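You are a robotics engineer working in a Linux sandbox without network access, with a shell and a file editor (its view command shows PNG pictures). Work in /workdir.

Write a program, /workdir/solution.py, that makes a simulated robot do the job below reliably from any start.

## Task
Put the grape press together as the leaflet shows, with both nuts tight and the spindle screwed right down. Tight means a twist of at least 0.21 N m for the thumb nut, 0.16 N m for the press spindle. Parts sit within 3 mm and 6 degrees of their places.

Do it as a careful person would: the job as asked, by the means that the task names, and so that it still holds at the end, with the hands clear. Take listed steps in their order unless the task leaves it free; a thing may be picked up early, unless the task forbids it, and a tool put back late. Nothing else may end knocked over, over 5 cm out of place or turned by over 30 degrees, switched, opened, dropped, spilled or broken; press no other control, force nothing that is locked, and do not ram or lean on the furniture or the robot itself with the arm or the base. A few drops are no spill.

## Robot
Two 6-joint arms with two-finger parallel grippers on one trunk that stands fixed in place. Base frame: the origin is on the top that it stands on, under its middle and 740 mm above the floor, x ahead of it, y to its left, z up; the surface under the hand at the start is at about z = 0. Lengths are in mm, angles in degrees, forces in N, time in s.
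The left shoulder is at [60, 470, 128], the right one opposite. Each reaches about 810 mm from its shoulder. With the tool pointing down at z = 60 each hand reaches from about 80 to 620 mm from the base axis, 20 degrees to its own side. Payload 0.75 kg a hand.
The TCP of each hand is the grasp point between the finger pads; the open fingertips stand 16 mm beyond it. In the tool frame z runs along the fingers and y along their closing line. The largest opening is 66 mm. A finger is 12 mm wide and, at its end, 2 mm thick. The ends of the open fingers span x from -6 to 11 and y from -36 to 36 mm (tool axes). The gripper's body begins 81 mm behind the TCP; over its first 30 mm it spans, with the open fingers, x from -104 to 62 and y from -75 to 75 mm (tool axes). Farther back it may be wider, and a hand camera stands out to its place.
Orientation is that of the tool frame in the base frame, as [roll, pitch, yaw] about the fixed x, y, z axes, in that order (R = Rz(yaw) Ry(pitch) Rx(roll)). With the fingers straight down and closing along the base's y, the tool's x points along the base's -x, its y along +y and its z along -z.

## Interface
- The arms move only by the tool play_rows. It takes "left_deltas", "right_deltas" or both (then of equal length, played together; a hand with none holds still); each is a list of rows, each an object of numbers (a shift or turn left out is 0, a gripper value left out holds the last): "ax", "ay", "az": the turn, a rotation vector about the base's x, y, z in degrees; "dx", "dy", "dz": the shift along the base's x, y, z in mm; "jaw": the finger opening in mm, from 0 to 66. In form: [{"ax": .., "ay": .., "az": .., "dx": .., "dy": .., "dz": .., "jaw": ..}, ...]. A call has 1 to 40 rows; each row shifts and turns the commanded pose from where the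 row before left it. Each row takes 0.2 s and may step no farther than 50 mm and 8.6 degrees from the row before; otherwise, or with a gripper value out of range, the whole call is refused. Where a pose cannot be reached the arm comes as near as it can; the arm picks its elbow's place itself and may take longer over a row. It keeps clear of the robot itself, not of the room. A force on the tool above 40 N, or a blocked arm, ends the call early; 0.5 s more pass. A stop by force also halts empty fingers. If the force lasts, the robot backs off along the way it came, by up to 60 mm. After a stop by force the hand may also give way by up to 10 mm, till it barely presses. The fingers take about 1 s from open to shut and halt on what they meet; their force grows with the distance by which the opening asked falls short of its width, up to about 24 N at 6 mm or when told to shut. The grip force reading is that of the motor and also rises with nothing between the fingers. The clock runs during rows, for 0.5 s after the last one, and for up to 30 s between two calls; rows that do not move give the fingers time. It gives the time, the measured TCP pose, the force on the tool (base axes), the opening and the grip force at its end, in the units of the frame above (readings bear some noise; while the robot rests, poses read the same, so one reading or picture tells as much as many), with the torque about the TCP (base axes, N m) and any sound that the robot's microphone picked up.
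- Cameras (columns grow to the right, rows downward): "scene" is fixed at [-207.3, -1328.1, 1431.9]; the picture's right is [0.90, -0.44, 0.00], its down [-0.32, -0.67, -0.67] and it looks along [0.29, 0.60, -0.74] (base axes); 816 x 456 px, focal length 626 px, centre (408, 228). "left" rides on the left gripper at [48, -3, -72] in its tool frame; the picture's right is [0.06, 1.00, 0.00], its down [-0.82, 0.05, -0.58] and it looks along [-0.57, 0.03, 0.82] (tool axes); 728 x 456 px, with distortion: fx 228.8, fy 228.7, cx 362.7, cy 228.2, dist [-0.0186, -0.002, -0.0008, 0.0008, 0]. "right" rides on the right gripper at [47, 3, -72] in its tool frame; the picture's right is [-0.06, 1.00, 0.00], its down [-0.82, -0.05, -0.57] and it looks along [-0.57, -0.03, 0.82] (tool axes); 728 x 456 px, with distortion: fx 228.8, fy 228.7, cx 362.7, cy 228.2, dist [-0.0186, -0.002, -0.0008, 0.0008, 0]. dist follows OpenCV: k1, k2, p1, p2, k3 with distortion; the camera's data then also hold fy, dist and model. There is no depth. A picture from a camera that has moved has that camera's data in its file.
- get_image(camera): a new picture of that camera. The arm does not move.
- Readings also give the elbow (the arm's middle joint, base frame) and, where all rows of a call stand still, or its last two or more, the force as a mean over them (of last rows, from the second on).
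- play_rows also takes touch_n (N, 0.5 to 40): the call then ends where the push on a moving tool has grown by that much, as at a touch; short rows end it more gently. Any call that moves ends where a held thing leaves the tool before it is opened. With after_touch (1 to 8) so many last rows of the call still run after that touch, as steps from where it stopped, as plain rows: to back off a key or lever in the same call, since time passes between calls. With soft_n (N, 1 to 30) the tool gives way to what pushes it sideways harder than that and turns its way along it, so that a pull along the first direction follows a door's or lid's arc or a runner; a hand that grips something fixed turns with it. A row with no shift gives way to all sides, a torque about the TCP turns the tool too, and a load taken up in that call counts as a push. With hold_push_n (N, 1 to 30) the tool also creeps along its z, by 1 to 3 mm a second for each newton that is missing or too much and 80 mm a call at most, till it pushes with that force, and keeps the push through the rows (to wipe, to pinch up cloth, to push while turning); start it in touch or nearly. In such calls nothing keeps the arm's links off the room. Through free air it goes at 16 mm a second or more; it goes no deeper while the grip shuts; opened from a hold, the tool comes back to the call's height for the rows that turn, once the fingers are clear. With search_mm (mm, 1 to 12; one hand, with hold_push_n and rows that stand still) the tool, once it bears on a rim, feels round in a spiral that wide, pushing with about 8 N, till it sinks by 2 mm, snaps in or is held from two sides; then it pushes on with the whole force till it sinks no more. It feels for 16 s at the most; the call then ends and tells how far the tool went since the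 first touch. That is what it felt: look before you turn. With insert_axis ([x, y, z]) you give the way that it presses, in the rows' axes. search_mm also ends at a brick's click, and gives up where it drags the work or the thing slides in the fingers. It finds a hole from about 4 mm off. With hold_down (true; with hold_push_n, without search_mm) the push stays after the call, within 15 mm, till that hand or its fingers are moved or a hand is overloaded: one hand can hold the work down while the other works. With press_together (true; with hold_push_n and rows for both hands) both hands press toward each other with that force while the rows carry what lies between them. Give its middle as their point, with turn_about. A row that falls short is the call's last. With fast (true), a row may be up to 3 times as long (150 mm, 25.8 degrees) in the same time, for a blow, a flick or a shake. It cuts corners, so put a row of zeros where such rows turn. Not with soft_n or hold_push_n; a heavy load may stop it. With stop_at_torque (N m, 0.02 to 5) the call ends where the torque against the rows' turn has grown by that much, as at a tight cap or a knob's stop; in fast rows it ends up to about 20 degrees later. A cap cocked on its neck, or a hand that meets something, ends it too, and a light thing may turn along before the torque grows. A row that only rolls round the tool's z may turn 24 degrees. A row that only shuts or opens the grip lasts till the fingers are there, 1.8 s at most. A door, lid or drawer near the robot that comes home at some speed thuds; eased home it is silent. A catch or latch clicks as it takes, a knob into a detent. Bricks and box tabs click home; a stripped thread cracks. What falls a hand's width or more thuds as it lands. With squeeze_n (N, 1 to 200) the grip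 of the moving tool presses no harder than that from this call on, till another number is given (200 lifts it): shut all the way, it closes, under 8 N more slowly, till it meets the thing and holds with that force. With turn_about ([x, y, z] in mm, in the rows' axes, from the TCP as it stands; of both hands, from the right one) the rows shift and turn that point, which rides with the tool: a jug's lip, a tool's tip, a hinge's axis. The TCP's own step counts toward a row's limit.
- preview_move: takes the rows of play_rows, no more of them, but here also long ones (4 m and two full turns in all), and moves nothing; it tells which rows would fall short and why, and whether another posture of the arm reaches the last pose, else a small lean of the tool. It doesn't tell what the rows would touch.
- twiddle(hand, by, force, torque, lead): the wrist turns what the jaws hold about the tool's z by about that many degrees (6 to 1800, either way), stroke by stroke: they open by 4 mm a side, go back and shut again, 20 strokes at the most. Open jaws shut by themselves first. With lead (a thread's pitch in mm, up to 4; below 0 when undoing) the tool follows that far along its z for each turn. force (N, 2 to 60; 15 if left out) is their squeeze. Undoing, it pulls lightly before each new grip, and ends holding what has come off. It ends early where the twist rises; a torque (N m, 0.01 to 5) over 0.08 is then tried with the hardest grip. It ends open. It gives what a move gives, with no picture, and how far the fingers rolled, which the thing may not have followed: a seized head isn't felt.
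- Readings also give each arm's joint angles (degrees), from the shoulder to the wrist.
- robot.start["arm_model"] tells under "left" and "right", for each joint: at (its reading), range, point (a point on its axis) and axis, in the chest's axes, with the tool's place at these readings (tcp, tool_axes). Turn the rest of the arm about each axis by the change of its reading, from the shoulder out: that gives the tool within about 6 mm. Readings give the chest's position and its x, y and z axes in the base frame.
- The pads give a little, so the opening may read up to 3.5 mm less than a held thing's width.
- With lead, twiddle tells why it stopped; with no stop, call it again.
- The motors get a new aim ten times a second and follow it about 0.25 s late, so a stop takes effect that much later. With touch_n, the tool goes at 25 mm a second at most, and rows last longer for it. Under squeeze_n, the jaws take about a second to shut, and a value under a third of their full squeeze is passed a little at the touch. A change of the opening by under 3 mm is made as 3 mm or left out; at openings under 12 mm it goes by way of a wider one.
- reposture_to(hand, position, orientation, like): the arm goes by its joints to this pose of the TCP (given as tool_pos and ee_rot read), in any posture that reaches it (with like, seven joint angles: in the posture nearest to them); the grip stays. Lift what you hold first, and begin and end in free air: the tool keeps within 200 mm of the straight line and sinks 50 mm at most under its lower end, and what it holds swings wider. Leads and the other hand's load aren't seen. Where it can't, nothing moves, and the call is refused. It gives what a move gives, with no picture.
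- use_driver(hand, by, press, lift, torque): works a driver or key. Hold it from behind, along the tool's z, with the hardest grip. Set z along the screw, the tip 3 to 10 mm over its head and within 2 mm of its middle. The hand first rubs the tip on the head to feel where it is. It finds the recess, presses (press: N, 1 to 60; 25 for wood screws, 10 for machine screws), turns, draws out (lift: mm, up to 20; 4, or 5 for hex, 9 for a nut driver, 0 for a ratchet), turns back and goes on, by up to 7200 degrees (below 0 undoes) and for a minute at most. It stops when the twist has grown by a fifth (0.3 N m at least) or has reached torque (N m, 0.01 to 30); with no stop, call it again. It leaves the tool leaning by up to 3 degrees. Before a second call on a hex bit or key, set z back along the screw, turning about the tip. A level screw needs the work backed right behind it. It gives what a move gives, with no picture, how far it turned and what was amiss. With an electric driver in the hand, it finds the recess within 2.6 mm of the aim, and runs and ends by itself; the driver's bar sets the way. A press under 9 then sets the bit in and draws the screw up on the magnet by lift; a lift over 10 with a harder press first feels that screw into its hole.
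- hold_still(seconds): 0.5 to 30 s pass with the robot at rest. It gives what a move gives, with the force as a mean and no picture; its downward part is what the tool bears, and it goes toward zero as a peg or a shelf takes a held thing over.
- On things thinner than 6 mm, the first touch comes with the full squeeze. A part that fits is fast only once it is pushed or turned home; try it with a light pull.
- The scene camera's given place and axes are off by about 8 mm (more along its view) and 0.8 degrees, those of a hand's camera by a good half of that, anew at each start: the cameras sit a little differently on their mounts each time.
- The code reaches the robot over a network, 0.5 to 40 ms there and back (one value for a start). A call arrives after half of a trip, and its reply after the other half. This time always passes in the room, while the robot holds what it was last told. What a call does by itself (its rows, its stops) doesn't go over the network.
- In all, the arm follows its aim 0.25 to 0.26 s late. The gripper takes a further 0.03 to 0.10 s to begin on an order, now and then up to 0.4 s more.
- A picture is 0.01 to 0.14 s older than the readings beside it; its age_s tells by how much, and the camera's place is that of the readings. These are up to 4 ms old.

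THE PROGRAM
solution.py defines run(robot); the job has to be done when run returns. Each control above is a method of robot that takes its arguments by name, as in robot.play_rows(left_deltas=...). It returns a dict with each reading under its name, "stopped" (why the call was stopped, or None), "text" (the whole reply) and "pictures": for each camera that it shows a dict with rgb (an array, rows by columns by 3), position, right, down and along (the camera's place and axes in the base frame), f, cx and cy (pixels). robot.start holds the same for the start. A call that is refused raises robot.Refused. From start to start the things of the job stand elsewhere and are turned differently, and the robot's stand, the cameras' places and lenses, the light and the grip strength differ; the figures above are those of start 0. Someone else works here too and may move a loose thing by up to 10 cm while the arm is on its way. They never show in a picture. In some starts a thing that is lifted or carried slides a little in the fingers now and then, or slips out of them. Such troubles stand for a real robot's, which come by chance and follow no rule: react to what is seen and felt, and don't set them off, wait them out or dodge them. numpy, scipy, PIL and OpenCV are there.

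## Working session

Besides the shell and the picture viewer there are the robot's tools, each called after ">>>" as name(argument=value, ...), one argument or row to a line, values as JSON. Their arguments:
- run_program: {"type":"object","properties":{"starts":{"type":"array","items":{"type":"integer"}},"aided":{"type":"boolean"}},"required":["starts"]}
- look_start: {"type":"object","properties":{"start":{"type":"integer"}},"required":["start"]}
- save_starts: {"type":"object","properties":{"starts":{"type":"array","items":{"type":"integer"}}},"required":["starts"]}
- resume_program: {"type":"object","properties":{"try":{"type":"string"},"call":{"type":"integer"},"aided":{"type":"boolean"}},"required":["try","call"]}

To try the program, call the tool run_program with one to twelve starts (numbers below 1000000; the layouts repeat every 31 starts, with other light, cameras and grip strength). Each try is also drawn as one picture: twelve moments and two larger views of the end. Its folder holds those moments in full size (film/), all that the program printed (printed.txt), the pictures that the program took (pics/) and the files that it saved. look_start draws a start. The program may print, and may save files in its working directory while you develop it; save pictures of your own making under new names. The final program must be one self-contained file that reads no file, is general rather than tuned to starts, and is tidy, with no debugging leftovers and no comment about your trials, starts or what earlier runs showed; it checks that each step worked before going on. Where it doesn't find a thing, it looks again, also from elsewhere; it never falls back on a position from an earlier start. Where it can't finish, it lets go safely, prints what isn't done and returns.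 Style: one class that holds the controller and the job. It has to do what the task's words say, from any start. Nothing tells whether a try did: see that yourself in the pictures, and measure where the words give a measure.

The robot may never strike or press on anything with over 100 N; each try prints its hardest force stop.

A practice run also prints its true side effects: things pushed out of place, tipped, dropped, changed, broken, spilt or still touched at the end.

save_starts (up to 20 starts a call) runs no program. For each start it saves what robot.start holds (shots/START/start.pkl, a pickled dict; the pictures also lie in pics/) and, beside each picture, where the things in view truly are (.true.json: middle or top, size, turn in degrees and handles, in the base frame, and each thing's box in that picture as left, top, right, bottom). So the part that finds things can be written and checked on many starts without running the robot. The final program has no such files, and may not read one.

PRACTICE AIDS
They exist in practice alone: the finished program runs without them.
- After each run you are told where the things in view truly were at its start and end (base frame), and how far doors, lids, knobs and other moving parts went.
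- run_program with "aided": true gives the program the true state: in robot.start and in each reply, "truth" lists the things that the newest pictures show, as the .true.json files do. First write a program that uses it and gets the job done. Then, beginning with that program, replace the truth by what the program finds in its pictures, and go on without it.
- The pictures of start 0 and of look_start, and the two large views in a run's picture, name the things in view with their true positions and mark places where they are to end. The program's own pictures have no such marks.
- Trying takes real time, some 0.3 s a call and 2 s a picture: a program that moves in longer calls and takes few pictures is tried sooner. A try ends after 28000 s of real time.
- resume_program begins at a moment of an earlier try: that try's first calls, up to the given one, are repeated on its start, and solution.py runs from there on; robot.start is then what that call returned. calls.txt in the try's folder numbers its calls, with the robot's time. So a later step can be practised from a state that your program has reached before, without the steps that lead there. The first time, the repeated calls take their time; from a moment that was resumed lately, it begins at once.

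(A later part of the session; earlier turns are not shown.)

```bash
cd /workdir/src; cat f_move.py g_look.py
```

```text
class Assembler:
    """Drives both arms, keeps track of the things on the table and does the job."""

    def __init__(self, robot):
        self.robot, self.random = robot, np.random.default_rng(1)
        self.things, self.pan, self.wanted, self.wall = [], None, list(STOCK), 590
        self.unknown = [box((100, 800), (-700, 700), (0, 195)), box((640, 900), (-450, 450), (0, 270))]   # yet to be seen
        self.arms = {side: Record(side=side, outward=np.sign(pose[1, 3]), calibration=np.zeros(21), lead=LEAD.copy(),
                                  aim=None, sure=False, held=None, grip=None, parked=False, watching=False, shots=[])
                     for side, pose in SHOULDER.items()}
        self.sense(robot.start)
        for arm in self.arms.values():
            picture = robot.start["pictures"][arm.side]
            camera = frame(picture["position"])
            camera[:3, :3] = Rotation.from_matrix(np.c_[picture["right"], picture["down"], picture["along"]]).as_matrix()
            arm.mount = inverse(links(arm.side, arm.joints)[2]) @ camera

    # ------------------------------------------------------------ moving

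    def sense(self, reply):
        for side, arm in self.arms.items():
            reading = frame(reply[f"{side}_tool_pos"])
            reading[:3, :3] = Rotation.from_euler("xyz", reply[f"{side}_ee_rot"], degrees=True).as_matrix()
            arm.joints, arm.gap, arm.torque = solve(side, reading), reply[f"{side}_finger_gap"], reply[f"{side}_ft_torque"]
        return reply

    def tool(self, arm, joints=None):
        return true_links(arm.side, arm.joints if joints is None else joints, arm.calibration)[2]

    def posture(self, arm, tool, give=0.0, point=PAD):
        """The joints that put the tool at this pose, or None. To reach it, it may lean by give about its point."""
        spot = carry(tool, point)
        outward = shift(*spot) @ about(2, heading(spot - SHOULDER[arm.side][:3, 3]))
        for lean in np.linspace(0, give, int(np.ceil(give / 2)) + 1):
            joints = solve(arm.side, shift(*-arm.calibration[12:15]) @ outward @ about(1, -lean) @ inverse(outward) @ tool)
            joints -= joint_errors(joints, arm.calibration)
            if joint_room(arm.side, joints) >= 0:
                return joints
        return None

    def reaching(self, arm, tool, give=0.0, point=PAD):
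        if (joints := self.posture(arm, tool, give, point)) is None:
            raise Setback("a place is out of reach")
        return joints

    def other(self, arm):
        return self.arms["left" if arm.side == "right" else "right"]

    def leads(self, arm, joints):
        heavy = arm.held is not None and arm.held.name not in ("stave", "thumb nut")
        return arm.lead + (LEAD_PER_MM + heavy * LOAD_PER_MM) * apart(links(arm.side, joints)[2], SHOULDER[arm.side])

    def idle_aim(self, arm, joints):
        """The aim that leaves the arm at rest at these joints."""
        return np.clip(joints + self.leads(arm, joints).mean(0), JOINT_LOW[arm.side] - 0.5, JOINT_HIGH[arm.side] + 0.5)

    def take_aim(self, arm):
        """Makes the commanded pose known again, by commanding the one that the arm is in. For free air only."""
        aim = self.idle_aim(arm, arm.joints)
        pose = links(arm.side, aim)[2]
        try:
            self.sense(self.robot.reposture_to(hand=arm.side, position=pose[:3, 3].tolist(), orientation=Rotation.from_matrix(
                pose[:3, :3]).as_euler("xyz", degrees=True).tolist()))
        except self.robot.Refused:
            arm.aim = aim if arm.aim is None else arm.aim
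        else:
            arm.aim, arm.sure = aim, True

    def send(self, arm, aims, jaw=None, **options):
        """Commands the jaw if it is given, then the joints to these aims, one a row; tells whether the rows ran to their end."""
        rows, command = [] if jaw is None else [{"jaw": float(jaw)}], links(arm.side, arm.aim)[2]
        for aim in aims:
            more, command = rows_between(command, links(arm.side, aim)[2])
            rows += more
        arm.aim = solve(arm.side, command)
        for first in range(0, len(rows), 40):
            reply = self.sense(self.robot.play_rows(**{f"{arm.side}_deltas": rows[first:first + 40]}, **options))
            if reply["stopped"] or "out of reach" in reply["text"]:
                arm.aim, arm.sure = arm.joints.copy(), False
                return False
        return True

    def play(self, arm, path, learn=False, rest=False, **options):
        """Takes the joints along a path. Each joint's aim leads it by its friction and by its sag.

        With learn the leads are bettered by how far the joints fall short; with rest the arm is kept from creeping on."""
        resting, aims, way = arm.joints.copy(), [arm.aim], np.zeros(6)
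        for joints in path:
            go, (back, on) = np.abs(joints - resting) > SMALLEST_TURN, self.leads(arm, joints)
            way[go], resting[go] = np.sign(joints - resting)[go], joints[go]
            aims.append(np.where(go, joints + np.where(way > 0, on, back), aims[-1]))
        ran = self.send(arm, aims[1:] + rest * [aims[-1], aims[-1], self.idle_aim(arm, resting)], **options)
        if ran and learn:
            lesson = np.array([way < 0, way > 0]) * np.clip(resting - arm.joints, -1, 1)
            arm.lead = LEAD + np.clip(0.9 * (arm.lead - LEAD) + 0.45 * lesson, -1.5, 1.5)
        return ran

    def relax(self, arm):
        """Stops pressing on what the hand touches."""
        self.send(arm, [self.idle_aim(arm, arm.joints)])

    def paced(self, arm, start, goal, step):
        """The shares of a way, one for each row, at so many mm a row, with a gentle start and end."""
        tools = links(arm.side, np.linspace(start, goal, 9))[2]
        moves = twist(inverse(tools[:-1]) @ tools[1:])
        count = int(np.ceil(max(length(moves[:, :3]).sum() / step, length(moves[:, 3:]).sum() / 7, 1)))
        if count < 3:
            return np.linspace(0, 1, count + 1)[1:]
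        return np.r_[np.linspace(0.5 / count, 1 - 0.5 / count, count), 1 - 0.12 / count, 1]

    def glide(self, arm, goal, step=12.0, rest=False):
        """Moves the tool in a straight line to these joints."""
        ends = links(arm.side, [arm.joints, goal])[2]
        return self.play(arm, [solve(arm.side, between(*ends, share)) for share in self.paced(arm, arm.joints, goal, step)], rest=rest)

    def spare_wrist(self, arm, joints, point, slack):
        """The joints, but with wrist joints left alone that are within slack, since they move in jerks.

        The first three joints make up for it at the tool's point."""
        spared = np.where((np.abs(joints - arm.joints) < slack) & (np.arange(6) > 2), arm.joints, joints)
        for _ in range(3):
            spots = carry(self.tool(arm, spared + 0.01 * np.eye(4, 6, -1)), point)
            spared[:3] += np.linalg.solve((spots[1:] - spots[0]).T / 0.01, carry(self.tool(arm, joints), point) - spots[0])
        return spared if joint_room(arm.side, spared) > -0.6 else joints

    def settle(self, arm, joints, tolerance=1.5, point=PAD):
        for _ in range(4):
            goal = self.spare_wrist(arm, joints, point, 1.0)
            if (goal[3:] == arm.joints[3:]).all() and length(
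                    carry(self.tool(arm, goal), point) - carry(self.tool(arm), point)) < tolerance:
                break
            self.play(arm, [goal], learn=True)

    def set_jaw(self, arm, opening, **options):
        if abs(opening - arm.gap) > 2:
            self.sense(self.robot.play_rows(**{f"{arm.side}_deltas": [{"jaw": float(opening)}]}, **options))

    # ------------------------------------------------------------ keeping clear

    def solids(self, without=()):
        things = [thing for thing in self.things if not thing.lost or thing.name in ("pan", "rack")]
        return [solid for thing in things if all(thing is not other for other in without) for solid in placed(thing.pose, thing.shape.solids)]

    def obstacles(self, arm, without=()):
        """All but the table that the arm has to keep clear of."""
        return self.solids([*without, arm.held]) + ROBOT + self.unknown + [box((-400, 1200), (self.wall, 1000), (0, 1200))]

    def other_arm(self, arm):
        other = self.other(arm)
        elbow, _, tool = true_links(other.side, other.joints, other.calibration)
        return [box((-40, 340), (-40, 40), (-40, 40), elbow)] + placed(tool, hand_solids(other.gap))

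    def clearance(self, arm, joints, solids):
        elbow, _, tool = true_links(arm.side, joints, arm.calibration)
        balls = hand_balls(round(arm.gap))
        if arm.held:
            balls = np.vstack([balls, skin(placed(arm.grip, arm.held.shape.solids))])
        return np.minimum(room(tool, balls, solids), room(elbow, FOREARM_BALLS, solids))

    def route(self, arm, goal):
        """Postures through which the arm gets to these joints with room to spare, or None."""
        solids, start = self.obstacles(arm) + self.other_arm(arm), arm.joints
        ends = self.tool(arm, np.array([start, goal]))[:, :3, 3]
        spare = self.clearance(arm, np.array([start, goal]), solids) - 1.5
        checked = {}

        def free(a, b, margin):
            if (key := (a.tobytes(), b.tobytes(), margin)) not in checked:
                path = np.linspace(a, b, len(self.paced(arm, a, b, 14)) * 3 // 2 + 2)
                away = length(self.tool(arm, path)[:, None, :3, 3] - ends)
                needed = np.minimum((spare + margin / 120 * away).min(1), margin)
                checked[key] = all((self.clearance(arm, path[k::4], solids) >= needed[k::4]).all() for k in (2, 0, 1, 3)
                                   if k < len(path))
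            return checked[key]

        def raised(joints, angle):
            return np.clip(joints + angle * np.array([0, -1, 0, 0, 0.5, 0]), JOINT_LOW[arm.side], JOINT_HIGH[arm.side])

        def ways_up(joints):
            yield []
            for angle in (6, 12, 20, 30, 42):
                yield [raised(joints, angle)]
                if (above := self.posture(arm, shift(z=7 * angle) @ self.tool(arm, joints), 2 * angle)) is not None:
                    yield [above]

        ways = sorted(product(enumerate(ways_up(start)), enumerate(ways_up(goal))), key=lambda way: way[0][0] + way[1][0])
        plain = [up + down for (_, up), (_, down) in ways]
        odd = [[raised(joints + self.random.normal(size=6) * (6, 6, 12, 0, 10, 15), self.random.uniform(0, 35))
                for joints in (start, goal)] for _ in range(150)]
        for detours, margin in product((plain, odd), (24, 12)):
            for vias in detours:
                stops = [start, *vias, goal]
                legs = list(zip(stops, stops[1:]))
                if all(free(a, b, margin) for a, b in legs[::2] + legs[1::2]):
                    return stops
        return None

    def travel(self, arm, goal):
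        """Goes through free air to these joints, after the other arm has made way."""
        if not (self.other(arm).parked or self.other(arm).watching or arm.watching):
            self.park(self.other(arm))
        if not arm.sure:
            self.take_aim(arm)
        stops = self.route(arm, goal)
        if stops is None:
            raise Setback("no free way for the arm")
        arm.parked = False
        path = [a + share * (b - a) for a, b in zip(stops, stops[1:]) for share in self.paced(arm, a, b, 32)]
        if not self.play(arm, path, learn=True):
            raise Setback("the arm was stopped on its way")

    def park(self, arm):
        arm.parked = True
        try:
            self.travel(arm, self.posture(arm, shift(290, 420 * arm.outward, 300) @ pointing(-15 * arm.outward)))
        except Setback:
            arm.parked = False
            raise
        arm.parked = True

    # ------------------------------------------------------------ seeing

    def snap(self, arm):
        picture = self.robot.get_image(camera=arm.side)["pictures"][arm.side]
        return Record(arm=arm, picture=picture, joints=arm.joints, gap=arm.gap)

    def view(self, shot):
        arm, tool = shot.arm, self.tool(shot.arm, shot.joints)
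        return make_view(shot.picture, tool @ arm.mount @ frame(arm.calibration[15:18], arm.calibration[18:]), tool, shot.gap)

    def vantage(self, arm, target, distance, swing=0, lean=0, roll=0):
        """Joints from which the camera sees the target, as near to the asked side, lean and roll as can be."""
        facing = heading(np.subtract(target[:2], SHOULDER[arm.side][:2, 3])) + swing
        solids = self.obstacles(arm)
        trials = product((0, 10, -10, 20, -20, 32, -32, 44), (0, 45, -45, 90, -90), (0, 40, 80, 130))
        for more, turn, back in sorted(trials, key=lambda trial: np.abs(trial) @ (1, 0.2, 0.3)):
            joints = self.posture(arm, camera_on(target, distance + back, pointing(facing + turn, lean + more) @ about(2, roll)))
            if joints is not None and self.clearance(arm, joints, solids) > 25:
                return joints
        raise Setback("no place to look from")

    def look_at(self, arm, target, distance, **stance):
        self.travel(arm, self.vantage(arm, np.array(target, float), distance, **stance))
        if not arm.held:
            self.set_jaw(arm, WIDE)
        return self.snap(arm)

    def survey(self, arm, y):
        """Pictures of a strip of the table on this arm's side."""
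        shots = []
        for x in (90, 260, 430, 590):
            with suppress(Setback):
                swing = -heading((x - 60, arm.outward * (y - 470)))
                shots.append(self.look_at(arm, (x, arm.outward * y, 0), 400, swing=swing, lean=(x - 260) / 20))
        return shots

    def calibrate(self, shots):
        """Works out how the arms and their cameras are truly bent, from the fingertips and from views of the pan."""
        mounts, sightings, pan = {side: arm.mount for side, arm in self.arms.items()}, [], None

        def update():
            nonlocal pan
            calibrations, pan = calibrated(mounts, sightings)
            for side, arm in self.arms.items():
                arm.calibration = calibrations[side]

        def learn(shot, known):
            view = self.view(shot)
            guesses = [pan] if known else likely_places(view, PAN, 3 if pan is None else 1)
            if pan is not None:
                guesses = [shift(*guess[:3, 3]) @ level(shift(*-pan[:3, 3]) @ pan) for guess in guesses]
            result = max((best_fit(view, PAN, guess, LOOSE, 20) for guess in guesses), key=merit, default=NO_FIT)
            if result.match < 0.55 or result.share < 0.45:
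                return False
            sightings.append((shot.arm.side, shot.joints, *sighting(view, result)))
            update()
            return True

        for arm in self.arms.values():
            best = NO_FIT
            for shot in (shot for shot in shots if shot.arm is arm and best.match < 0.85):
                view = self.view(shot)
                view.free[:] = True
                result = best_fit(view, finger_shape(shot.gap), self.tool(arm, shot.joints), (6, 6, 6, 0.3, 0.3, 0.3), 60, enough=0.9)
                if result.match > best.match:
                    best, seen = result, sighting(view, result)
            if best.match > 0.5:
                sightings.append((arm.side, None, *seen))
        of_fingers, useful = len(sightings), []
        for arm in self.arms.values():
            good = []
            for swing, lean, roll, distance in PAN_VIEWS:
                with suppress(Setback):
                    middle = (340, -30) if pan is None else pan[:2, 3]
                    shot = self.look_at(arm, (*middle, RING_TOP), distance, swing=swing, lean=lean, roll=roll)
                    good += [shot] * learn(shot, len(good) > 2)
                if len(good) == 8:
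                    break
            if len(good) < 4:
                raise Setback("the pan was not found")
            useful += good
        if turn := right_way_round(map(self.view, useful), pan):
            pan = pan @ about(2, turn)
            sightings[of_fingers:] = [(shot.arm.side, shot.joints, *sighting(view, best_fit(view, PAN, pan, LOOSE, 6)))
                                      for shot in useful for view in [self.view(shot)]]
            update()
        self.pan = self.add("pan", PAN, pan)

    def add(self, name, own, pose, base=None):
        self.things.append(Record(name=name, shape=own, pose=pose, base=base, firm=base is not None, rest=np.eye(4),
                                  lost=False, tried=[]))
        return self.things[-1]

    def relocate(self, thing, pose):
        """Moves a thing in the mind, with all that stands on it."""
        change = pose @ inverse(thing.pose)
        for member in self.things:
            if member is thing or member.base is thing:
                member.pose = change @ member.pose

    def behold(self, view, thing, doubt=3.0, tries=4, others=()):
        """Fits a thing that stands on the table, with all that is firm on it; gives the fit, or None if it is not seen."""
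        members = [member for member in self.things if member is thing or member.base is thing and member.firm]
        own = joined([(member.shape, thing.rest @ inverse(thing.pose) @ member.pose) for member in members])
        ground = self.grounded(thing) @ inverse(thing.rest)
        tipping = 5.0 if thing.shape is SPINDLE or ground[2, 3] > 1 else max(0.7, doubt / 8)
        result = best_fit(view, own, ground, (doubt, doubt, max(2.5, doubt / 2), tipping, tipping, doubt / 2), tries,
                          self.solids(members) + list(others))
        if result.match < (0.42 if thing.shape is SPINDLE else 0.52) or result.share < 0.12:
            return None
        result.pose = result.pose @ thing.rest
        return result

    def observe(self, view, thing, doubt=3.0, tries=4):
        if result := self.behold(view, thing, doubt, tries):
            self.relocate(thing, result.pose)
        return result

    def stand_by(self, arm, spot):
        """Has the other hand's camera watch this spot from the side."""
        watcher = self.other(arm)
        facing, solids = heading(spot - SHOULDER[watcher.side][:3, 3]), self.obstacles(watcher) + self.other_arm(watcher)
        points = spot + 30 * np.array(list(product((-1, 1), repeat=3)))
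        stances = []
        for swing, lean, distance in product(range(-75, 76, 15), (35, 45, 55, 65), (250, 290, 330)):
            tool = camera_on(spot, distance, pointing(facing + swing, lean))
            joints = self.posture(watcher, tool)
            if joints is not None and self.clearance(watcher, joints, solids) > 29:
                blind = hidden(carry(tool, (48, 0, -72)), points, self.other_arm(watcher)).mean()
                stances.append((100 * blind + abs(swing) / 6 + abs(lean - 55) / 3 + distance / 8, joints))
        watcher.watching = True
        for _, joints in sorted(stances, key=lambda stance: stance[0])[:4]:
            with suppress(Setback):
                return self.travel(watcher, joints)
        watcher.watching = False

    def candidates(self, shots, own, others, tries=3):
        results = [best_fit(view, own, guess, (15, 15, 3, 1, 1, 10), tries, others, enough=0.72 if tries < 10 else 0.9)
                   for view in map(self.view, shots) for guess in likely_places(view, own, 3, others)]
        chosen = []
        for result in sorted(results, key=merit, reverse=True):
            if merit(result) > 0.25 and all(apart(result.pose, other.pose) > 20 for other in chosen):
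                chosen.append(result)
        return chosen

    def nearest_arm(self, pose):
        return self.arms["left" if pose[1, 3] > 0 else "right"]

    def surveys(self, arm):
        """Sets of pictures of the whole table, strip by strip, from this arm's side on."""
        for side, y in product((arm, self.other(arm)), (330, 140, 520)):
            yield self.survey(side, y)

    def confirm(self, own, guess, others):
        """Looks closely at a shape that seems to be on the table; gives its pose if it is there."""
        distance = 240 + 0.6 * np.ptp(own.edges[:, :3], axis=0).max()
        with suppress(Setback):
            view = self.view(self.look_at(self.nearest_arm(guess), carry(guess, (0, 0, own.patch[1])), distance))
            guesses = [guess] + [place for place in likely_places(view, own, 3, others) if apart(place, guess) < 60]
            result = max((best_fit(view, own, place, (10, 10, 3, 2, 2, 10), 5, others) for place in guesses), key=merit)
            enough = 0.6 if own is not LYING_SPINDLE else 0.38 if len(guesses) > 1 else 0.52   # steel shows little edge
            if merit(result) > enough and abs(result.pose[2, 3]) < 9 and fits_in(own, result.pose, others):
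                return result.pose
        return None

    def find(self, arm, looks, outlooks, without=()):
        """Finds one of these shapes on the table, by sets of pictures and most likely on this arm's side; gives it and its pose."""
        others = self.solids(without)
        for shots in outlooks:
            found = [(merit(result) + 0.1 * (self.nearest_arm(result.pose) is arm), own, result.pose)
                     for own in looks for result in self.candidates(shots, own, others)]
            for _, own, guess in sorted(found, key=lambda item: -item[0])[:3]:
                if (pose := self.confirm(own, guess, others)) is not None:
                    return own, pose
        return None, None

    def find_stray(self, thing, shots):
        """Finds a thing that fell and does not lie flat on the table; gives its shape and its pose."""
        views, near = list(map(self.view, shots)), [other for other in self.things if not other.lost and apart(other.pose, thing.pose) < 330]
        for view in views:
            for other in (other for other in near if other.base is None):
                self.observe(view, other)
            view.distances = edge_distances(view, joined([(other.shape, other.pose) for other in near or [self.pan]]))
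        found, others = [], self.solids()
        holes = self.vacant(thing, self.slots() + self.pockets()) if thing.shape is STAVE else []
        guesses = [seat for seat in map(seat_of, holes) if apart(seat, thing.pose) < 50]
        for guess in guesses + climb(views, thing.shape, fallen(thing.shape, thing.pose, others, self.random), self.random):
            results = sorted((best_fit(view, thing.shape, guess, (3, 3, 3, 4, 4, 4), 5, others) for view in views), key=merit)
            if results[-1] is not NO_FIT and self.vacant(thing, [target(None, results[-1].pose, 0)], -4):
                found.append((sum(map(merit, results[-2:])), results[-1].pose))
        score, pose = max(found, key=lambda item: item[0], default=(0, None))
        return (thing.shape, pose) if score > 1.0 else (None, None)
```

```bash
cd /workdir/src; cat h_handle.py
```

```text
    # ------------------------------------------------------------ planning a grasp

    def headroom(self, thing, pose, depth):
        """How far a thing has to be over this pose to be well clear of all around it."""
        rises = np.arange(depth + 22, depth + 130, 8.0)
        free = room(np.array([shift(z=rise) @ pose for rise in rises]), skin(thing.shape.solids), self.solids([thing])) > 14
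        return rises[free.argmax()] if free.any() else rises[-1]

    def effort(self, arm, tool, width, depth, rise, solids):
        """How awkward it is to have the tool here, to draw it back and to lift it; infinite if it cannot be done."""
        poses = [tool, shift(z=depth + 8) @ tool, tool @ shift(z=-30), shift(z=rise) @ tool]
        postures = []
        for pose, give in zip(poses, (0, 0, 4, (rise - depth) / 7)):
            postures.append(self.posture(arm, pose, give))
            if postures[-1] is None:
                return np.inf
        balls, postures = hand_balls(width + 8), np.array(postures)
        poses = np.array(poses + [tool @ shift(z=-15), shift(z=rise / 2) @ tool])
        space = min(room(poses, balls, solids, table=False).min(), room(tool, balls[balls[:, 2] < -20], []),
                    room(links(arm.side, postures)[0], FOREARM_BALLS, solids).min() - 8)
        if space < 1.5 or room(tool, balls, []) < 0:
            return np.inf
        strain = max(0, 14 - joint_room(arm.side, postures[:2]).min()) / 6 + abs(postures[0, 3]) / 60 + abs(postures[0, 5]) / 200
        return strain + max(0, 58 - postures[0, 2]) / 25 + max(0, 10 - space) / 2.5

    def efforts(self, thing, places, keys=None):
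        """For each arm and grasp, or for those given: the least effort of having the thing at one of the places,
        with its turn and that place."""
        table, turns = {}, symmetries(thing.shape)
        for place, arm in product(places, self.arms.values()):
            pose = seat_of(place)
            numbers = [number for number in range(len(thing.shape.grasps)) if keys is None or (arm.side, number) in keys]
            if not numbers or apart(pose, SHOULDER[arm.side]) > 860:
                continue
            rise = self.headroom(thing, pose, place.depth)
            solids = [solid for solid in self.obstacles(arm, [thing]) if gaps(pose[None, :3, 3], [solid], 400)[0] < 400]
            for number, turn in product(numbers, turns):
                hold = thing.shape.grasps[number]
                cost = self.effort(arm, pose @ turn @ hold.pose, hold.width, place.depth, rise, solids) + hold.cost / 2
                if cost < table.get((arm.side, number), [np.inf])[0]:
                    table[arm.side, number] = cost, turn, place
        return table

    def pair(self, thing, picks, places):
        """The easiest way to take the thing to a place with one grasp, or None. Grasps that were tried on it count less."""
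        costs = {key: picks[key][0] + places[key][0] + 2 * thing.tried.count(key) for key in picks if key in places}
        if not costs:
            return None
        key = min(costs, key=costs.get)
        hold, first, (placing, final, place) = thing.shape.grasps[key[1]], picks[key][1], places[key]
        return Record(arm=self.arms[key[0]], key=key, thing=thing, turn=first @ inverse(final), hold=final @ hold.pose,
                      width=hold.width, place=place, cost=costs[key], placing=placing)

    def grounded(self, thing):
        """The thing's pose, but right on the table if that is where it lies."""
        ground = thing.pose @ inverse(thing.rest)
        return level(ground) @ thing.rest if thing.base is None and abs(ground[2, 3]) < 9 and tilt(ground) < 6 else thing.pose

    def sunk(self, thing):
        """How deep a loose thing may stand in another."""
        return 0 if abs((self.grounded(thing) @ inverse(thing.rest))[2, 3]) < 1 else 22

    def picks(self, thing):
        return self.efforts(thing, [target(None, self.grounded(thing), self.sunk(thing))])

    def slots(self):
        return [target(rack, slot, 19.5) for rack in self.named("rack") for slot in SLOTS]

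    def pockets(self):
        return [target(self.pan, seat, RING_TOP - FLOOR) for seat in POCKETS]

    def vacant(self, thing, places, margin=1):
        """Those of the places that nothing else of the thing's kind is in the way of."""
        others = self.solids([other for other in self.things if other is thing or other.shape is not thing.shape])
        return [place for place in places if room(seat_of(place), skin(thing.shape.solids), others, table=False) > margin]

    def resting_places(self, thing, sides):
        """Places where the thing can be put down for a while in reach of these arms, the best first."""
        if thing.shape is STAVE:
            return sorted(self.vacant(thing, self.slots()), key=lambda slot: apart(seat_of(slot), thing.pose))
        yaws = np.arange(0, 360 if thing.shape is SPINDLE else thing.shape.period or 1, 30)
        spots = [(x, y) for x, y in product(range(130, 540, 20), range(-450, 451, 20))
                 if all(220 < length(np.subtract((x, y), SHOULDER[side][:2, 3])) < 740 for side in sides)]
        poses = np.array([shift(x, y) @ about(2, yaw) @ looks_of(thing.shape)[0].rest for (x, y), yaw in product(spots, yaws)])
        space = room(poses, skin(thing.shape.solids)[::5], self.solids([thing]) + ROBOT, table=False)
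        reach = np.max([np.abs(length(poses[:, :2, 3] - SHOULDER[side][:2, 3]) - 420) for side in sides], axis=0)
        order = np.argsort(reach / 6 - np.minimum(space, 60) + self.random.uniform(0, 30, len(poses)))
        return [target(None, pose, 0) for pose in poses[order[space[order] > 14][:120]]]

    def stopover(self, thing, picks, places):
        """A plan that sets the thing down where a second grasp can take it on to its place, or else where it lies freer."""
        plans, spare = [], []
        for stop in self.resting_places(thing, {side for side, _ in [*picks, *places]}) if picks and places else ():
            if first := self.pair(thing, picks, self.efforts(thing, [stop], picks)):
                second = self.pair(thing, self.efforts(thing, [stop], places), places)
                first.cost += second.cost if second else 20
                (plans if second else spare).append(first)
            if len(plans) == 4:
                break
        return min(plans or spare[:1], key=lambda plan: plan.cost, default=None)

    def plan(self, thing, options):
        """How to take the thing to one of these places, or to a stopover if that is much easier; None if there is no way."""
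        picks, places = self.picks(thing), self.efforts(thing, options)
        direct = self.pair(thing, picks, places)
        if direct and direct.cost < 8:
            return direct
        detour = self.stopover(thing, picks, places)
        return detour if not direct or detour and detour.cost < direct.cost - 1 else direct

    # ------------------------------------------------------------ taking hold and letting go

    def inspect(self, arm, thing, tool):
        """Looks at a thing from just behind where the tool is or will be; tells whether the thing is there."""
        spot, turn, solids = carry(tool, PAD), shift(*-tool[:3, 3]) @ tool, self.obstacles(arm)
        for distance in np.arange(140, 260, 20) + 0.25 * np.ptp(thing.shape.edges[:, :3], axis=0).max():
            joints = self.posture(arm, camera_on(spot, distance, turn), 14)
            if joints is not None and self.clearance(arm, joints, solids) > 14:
                break
        else:
            joints = self.vantage(arm, spot, 220)
        self.travel(arm, joints)
        view = self.view(self.snap(arm))
        if thing.base is None:
            return self.observe(view, thing, 8, 10)
        if not self.observe(view, thing.base, 3 if thing.base is self.pan else 8, 8) and thing.base is not self.pan:
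            return False
        return self.behold_member(view, thing, thing.pose)

    def behold_member(self, view, thing, seat):
        """Fits a thing that stands in or on another, and may not be right down; tells whether it is seen."""
        results = [(best_fit(view, thing.shape, shift(z=rise) @ seat, (1, 1, 1 + rise / 7, 2, 2, 2), 4, self.solids([thing])), rise)
                   for rise in ((0,) if thing.firm else (0, 6, 13))]
        result, _ = max(results, key=lambda item: item[0].match - 0.06 * (item[1] > 0))
        if result.match > 0.42:
            thing.pose = result.pose
        return result.match > 0.42

    def backed_off(self, arm, tool, thing):
        """The joints with the tool drawn back along itself till the fingers are clear of the thing."""
        poses = np.array([tool @ shift(z=-back) for back in range(20, 70, 6)])
        free = room(poses, hand_balls(round(arm.gap)), placed(thing.pose, thing.shape.solids), table=False) > 11
        for pose in poses[free.argmax() if free.any() else -1::-1]:
            if (joints := self.posture(arm, pose, 10)) is not None:
                return joints
        raise Setback("the hand cannot draw back")

    def approach(self, arm, thing, hold, width):
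        """Brings the open fingers to just short of the thing."""
        tool, solids = thing.pose @ hold, self.obstacles(arm, [thing])
        self.set_jaw(arm, next((width + more for more in (18, 14, 11) if room(tool, hand_balls(width + more), solids, table=False) > 4
                                and room(self.grounded(thing) @ hold, hand_balls(width + more), []) > 0.5), width + 8))
        before = self.backed_off(arm, tool, thing)
        self.travel(arm, before)
        self.settle(arm, before, 2.0)

    def last_look(self, arm, thing):
        """Tells whether the thing is still before the fingers, and betters its pose."""
        result = best_fit(self.view(self.snap(arm)), thing.shape, thing.pose, (1.5, 1.5, 1, 0.7, 0.7, 1.5), 6, self.solids([thing]),
                          enough=0.55)
        if there := result.match > 0.42:
            thing.pose = result.pose
        return there

    def reach_round(self, arm, thing, hold):
        """Puts the open fingers round the thing; gives the joints that they came from."""
        tool, before = thing.pose @ hold, arm.joints
        goal = self.reaching(arm, tool, 3)
        self.glide(arm, goal, 8)
        self.settle(arm, goal, 1.3)
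        if length(carry(self.tool(arm), PAD) - carry(tool, PAD)) > 4.5:
            self.glide(arm, before)
            self.search(thing)
            raise Setback(f"the fingers did not get round the {thing.name}")
        return before

    def holds(self, arm):
        return arm.width - 5.5 < arm.gap < arm.width + 4

    def pick(self, plan):
        arm, thing = plan.arm, plan.thing
        thing.tried.append(plan.key)
        thing.rest, thing.pose = thing.rest @ plan.turn, (expected := thing.pose @ plan.turn)
        for _ in range(2):
            if not self.inspect(arm, thing, thing.pose @ plan.hold):
                self.search(thing)
            if apart(thing.pose, expected) > 15 or length(twist(inverse(expected) @ thing.pose)[3:]) > 12:
                raise Setback(f"the {thing.name} has moved")
            self.approach(arm, thing, plan.hold, plan.width)
            if self.last_look(arm, thing):
                break
        before = self.reach_round(arm, thing, plan.hold)
        off = twist(shift(*-PAD) @ inverse(self.tool(arm)) @ thing.pose @ plan.hold @ shift(*PAD))
        arm.width = plan.width
        self.relax(arm)
        self.set_jaw(arm, 0)
        if not self.holds(arm):
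            self.set_jaw(arm, min(plan.width + 10, WIDE))
            self.glide(arm, before)
            self.search(thing)
            raise Setback(f"the grip on the {thing.name} failed")
        rise = self.headroom(thing, thing.pose, self.sunk(thing))
        off *= (1, 0, 1, thing.shape is SPINDLE, 1, 0)
        arm.grip = arm.first_grip = shift(*PAD) @ frame(off[:3], off[3:]) @ shift(*-PAD) @ inverse(plan.hold)
        arm.held, thing.base = thing, None
        start = self.tool(arm) @ arm.grip
        if not self.glide(arm, self.carrying(arm, start, rise, rise / 4), 9):
            raise Setback(f"the {thing.name} did not come free")

    def release(self, arm):
        thing = arm.held
        thing.pose = self.tool(arm) @ arm.grip
        self.relax(arm)
        self.set_jaw(arm, arm.width + 8)
        arm.held = None
        self.glide(arm, self.backed_off(arm, self.tool(arm), thing), 8)

    # ------------------------------------------------------------ putting a part in its place

    def carrying(self, arm, pose, height, give=3.0):
        """The joints that have the held thing so high over this pose."""
        joints = self.posture(arm, shift(z=height) @ pose @ inverse(arm.grip), give, arm.grip[:3, 3])
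        if joints is None:
            raise Setback(f"the place for the {arm.held.name} is out of reach")
        return joints

    def in_hand(self, arm, view):
        """Fits the held thing in the hand's own picture."""
        tool, thing = self.tool(arm), arm.held
        spread = np.array((2, 0.8, 1.5, 5 if thing.name in ("spindle", "hoop") else 1.5, 3, 1.5))
        pivot, others = inverse(arm.first_grip) @ shift(*PAD), self.solids([thing])
        result = best_fit(view, thing.shape, tool @ arm.first_grip, spread, 4, others, pivot)
        if result.match < 0.62:
            slid = best_fit(view, thing.shape, tool @ arm.grip, spread * (3, 1, 4, 2, 3, 1), 25, others, pivot)
            if slid.match > result.match + 0.1:
                result, arm.first_grip = slid, inverse(tool) @ slid.pose
        if result.match < 0.35:
            result = Record(pose=tool @ arm.grip, frame=tool @ arm.grip @ pivot, doubt=np.diag(np.square(2 * spread)))
        return result

    def sight(self, arm, base):
        """Sees how the held thing sits in the fingers and where its base is; tells whether the base was seen."""
        if not self.holds(arm):
            raise Setback(f"the {arm.held.name} slipped out of the fingers")
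        view, thing, watcher = self.view(self.snap(arm)), arm.held, self.other(arm)
        part = self.in_hand(arm, view)
        thing.pose = part.pose
        own = base and (self.observe(view, base) or self.observe(view, base, 10, 20))
        if base and watcher.watching:
            view, hand = self.view(self.snap(watcher)), self.other_arm(watcher)
            if again := self.behold(view, base, 12, 12, hand):
                own = own or Record(pose=base.pose, frame=base.pose, doubt=np.diag(np.square((6, 6, 4, 1, 1, 1))))
                change = again.pose @ inverse(base.pose)
                seen = best_fit(view, thing.shape, change @ thing.pose, (8, 8, 8, 3, 3, 3), 20,
                                placed(change, self.solids([thing]) + hand))
                if seen.match > 0.5:
                    thing.pose, pose = fused(part, own, seen, again, view.eye)
                    self.relocate(base, pose)
        arm.grip = inverse(self.tool(arm)) @ thing.pose
        return base is None or own is not None

    def dip_per_mm(self, arm):
        return np.degrees(1 / apart(self.tool(arm) @ arm.grip, SHOULDER[arm.side]))

    def line_up(self, arm, joints):
        """Gets the held thing a few mm over where these joints have it, so that the shoulder alone can dip it there.

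        Gives the joints at the end of that dip."""
        tip = arm.grip[:3, 3]
        for attempt in range(12):
            goal = self.spare_wrist(arm, joints, tip, 1.0 if attempt < 3 else 2.5)
            dipped, hover = arm.joints.copy(), goal.copy()
            dipped[1], height = goal[1], (goal[1] - arm.joints[1]) / self.dip_per_mm(arm)
            miss = apart(self.tool(arm, dipped) @ arm.grip, self.tool(arm, goal) @ arm.grip)
            if (goal[3:] == arm.joints[3:]).all() and miss < 0.45 + 0.04 * attempt and 1 < height < 14:
                break
            hover[1] = arm.joints[1] if 3 < height < 12 else goal[1] - 7 * self.dip_per_mm(arm)
            self.play(arm, [hover], learn=True)
        return goal

    def dip(self, arm, angle):
        """Turns the shoulder alone."""
        goal = arm.joints.copy()
        goal[1] = angle
        return self.play(arm, np.linspace(arm.joints, goal, 5)[1:])

    def height_over(self, arm, place):
        return (self.tool(arm) @ arm.grip)[2, 3] - seat_of(place)[2, 3]

    def enter(self, arm, place):
        """Lines the held thing up over its seat by sight and dips it, again and again, until it goes in."""
        for attempt in range(14):
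            stray = self.random.normal(size=2) * np.clip(0.3 * (attempt - 1), 0, 1.5)
            if attempt == 2 and not self.other(arm).watching:
                self.stand_by(arm, carry(seat_of(place), (0, 0, place.depth)))
            for _ in range(3):
                before = self.tool(arm)
                self.sight(arm, place.base)
                goal = self.line_up(arm, self.carrying(arm, shift(*stray) @ seat_of(place), place.depth))
                change = twist(inverse(before @ arm.grip) @ self.tool(arm) @ arm.grip)
                if length(change[:2]) < 4 and length(change[3:]) < 2:
                    break
            for push in (7, 12):
                self.dip(arm, goal[1] + push * self.dip_per_mm(arm))
                if self.height_over(arm, place) < place.depth - 4.5:
                    if self.press_home(arm, place):
                        return
                    self.glide(arm, self.carrying(arm, seat_of(place), place.depth + 9, 5), 9)
                    break
            else:
                self.dip(arm, goal[1] - 7 * self.dip_per_mm(arm))
        raise Setback(f"the {arm.held.name} does not go in")

    def press_home(self, arm, place):
        """Takes the held thing down to its seat; tells whether it got there, as far as the joints can tell."""
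        for push in (3, 9):
            start = self.tool(arm) @ arm.grip
            goal = self.carrying(arm, shift(*start[:2, 3] - seat_of(place)[:2, 3]) @ seat_of(place), -push, 6)
            self.glide(arm, self.spare_wrist(arm, goal, arm.grip[:3, 3], 1.2), 5)
            if (height := self.height_over(arm, place)) < 1.5 or height > 25:
                break
        return height < max(7, place.depth / 3)

    def hover(self, arm, place):
        """Carries the held thing to just over its place."""
        rise = self.headroom(arm.held, seat_of(place), place.depth)
        give = (rise - place.depth) / 5 + 3
        self.travel(arm, self.carrying(arm, seat_of(place), rise, give))
        if not self.sight(arm, place.base):
            self.stand_by(arm, carry(seat_of(place), (0, 0, place.depth)))
            if not self.sight(arm, place.base):
                place.base.lost = True
                raise Setback(f"the {place.base.name} is not where it was")
        if rise > place.depth + 30:
            self.settle(arm, self.carrying(arm, seat_of(place), rise, give), 2.0, arm.grip[:3, 3])
        self.glide(arm, self.carrying(arm, seat_of(place), place.depth + 9, 5), 9)

    def put(self, arm, place):
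        thing = arm.held
        self.hover(arm, place)
        if place.depth:
            self.enter(arm, place)
        else:
            self.press_home(arm, place)
        self.release(arm)
        self.other(arm).watching = False
        thing.base, thing.firm, thing.pose = place.base, False, seat_of(place)
        thing.rest = looks_of(thing.shape)[0].rest if place.base is None else np.eye(4)
```

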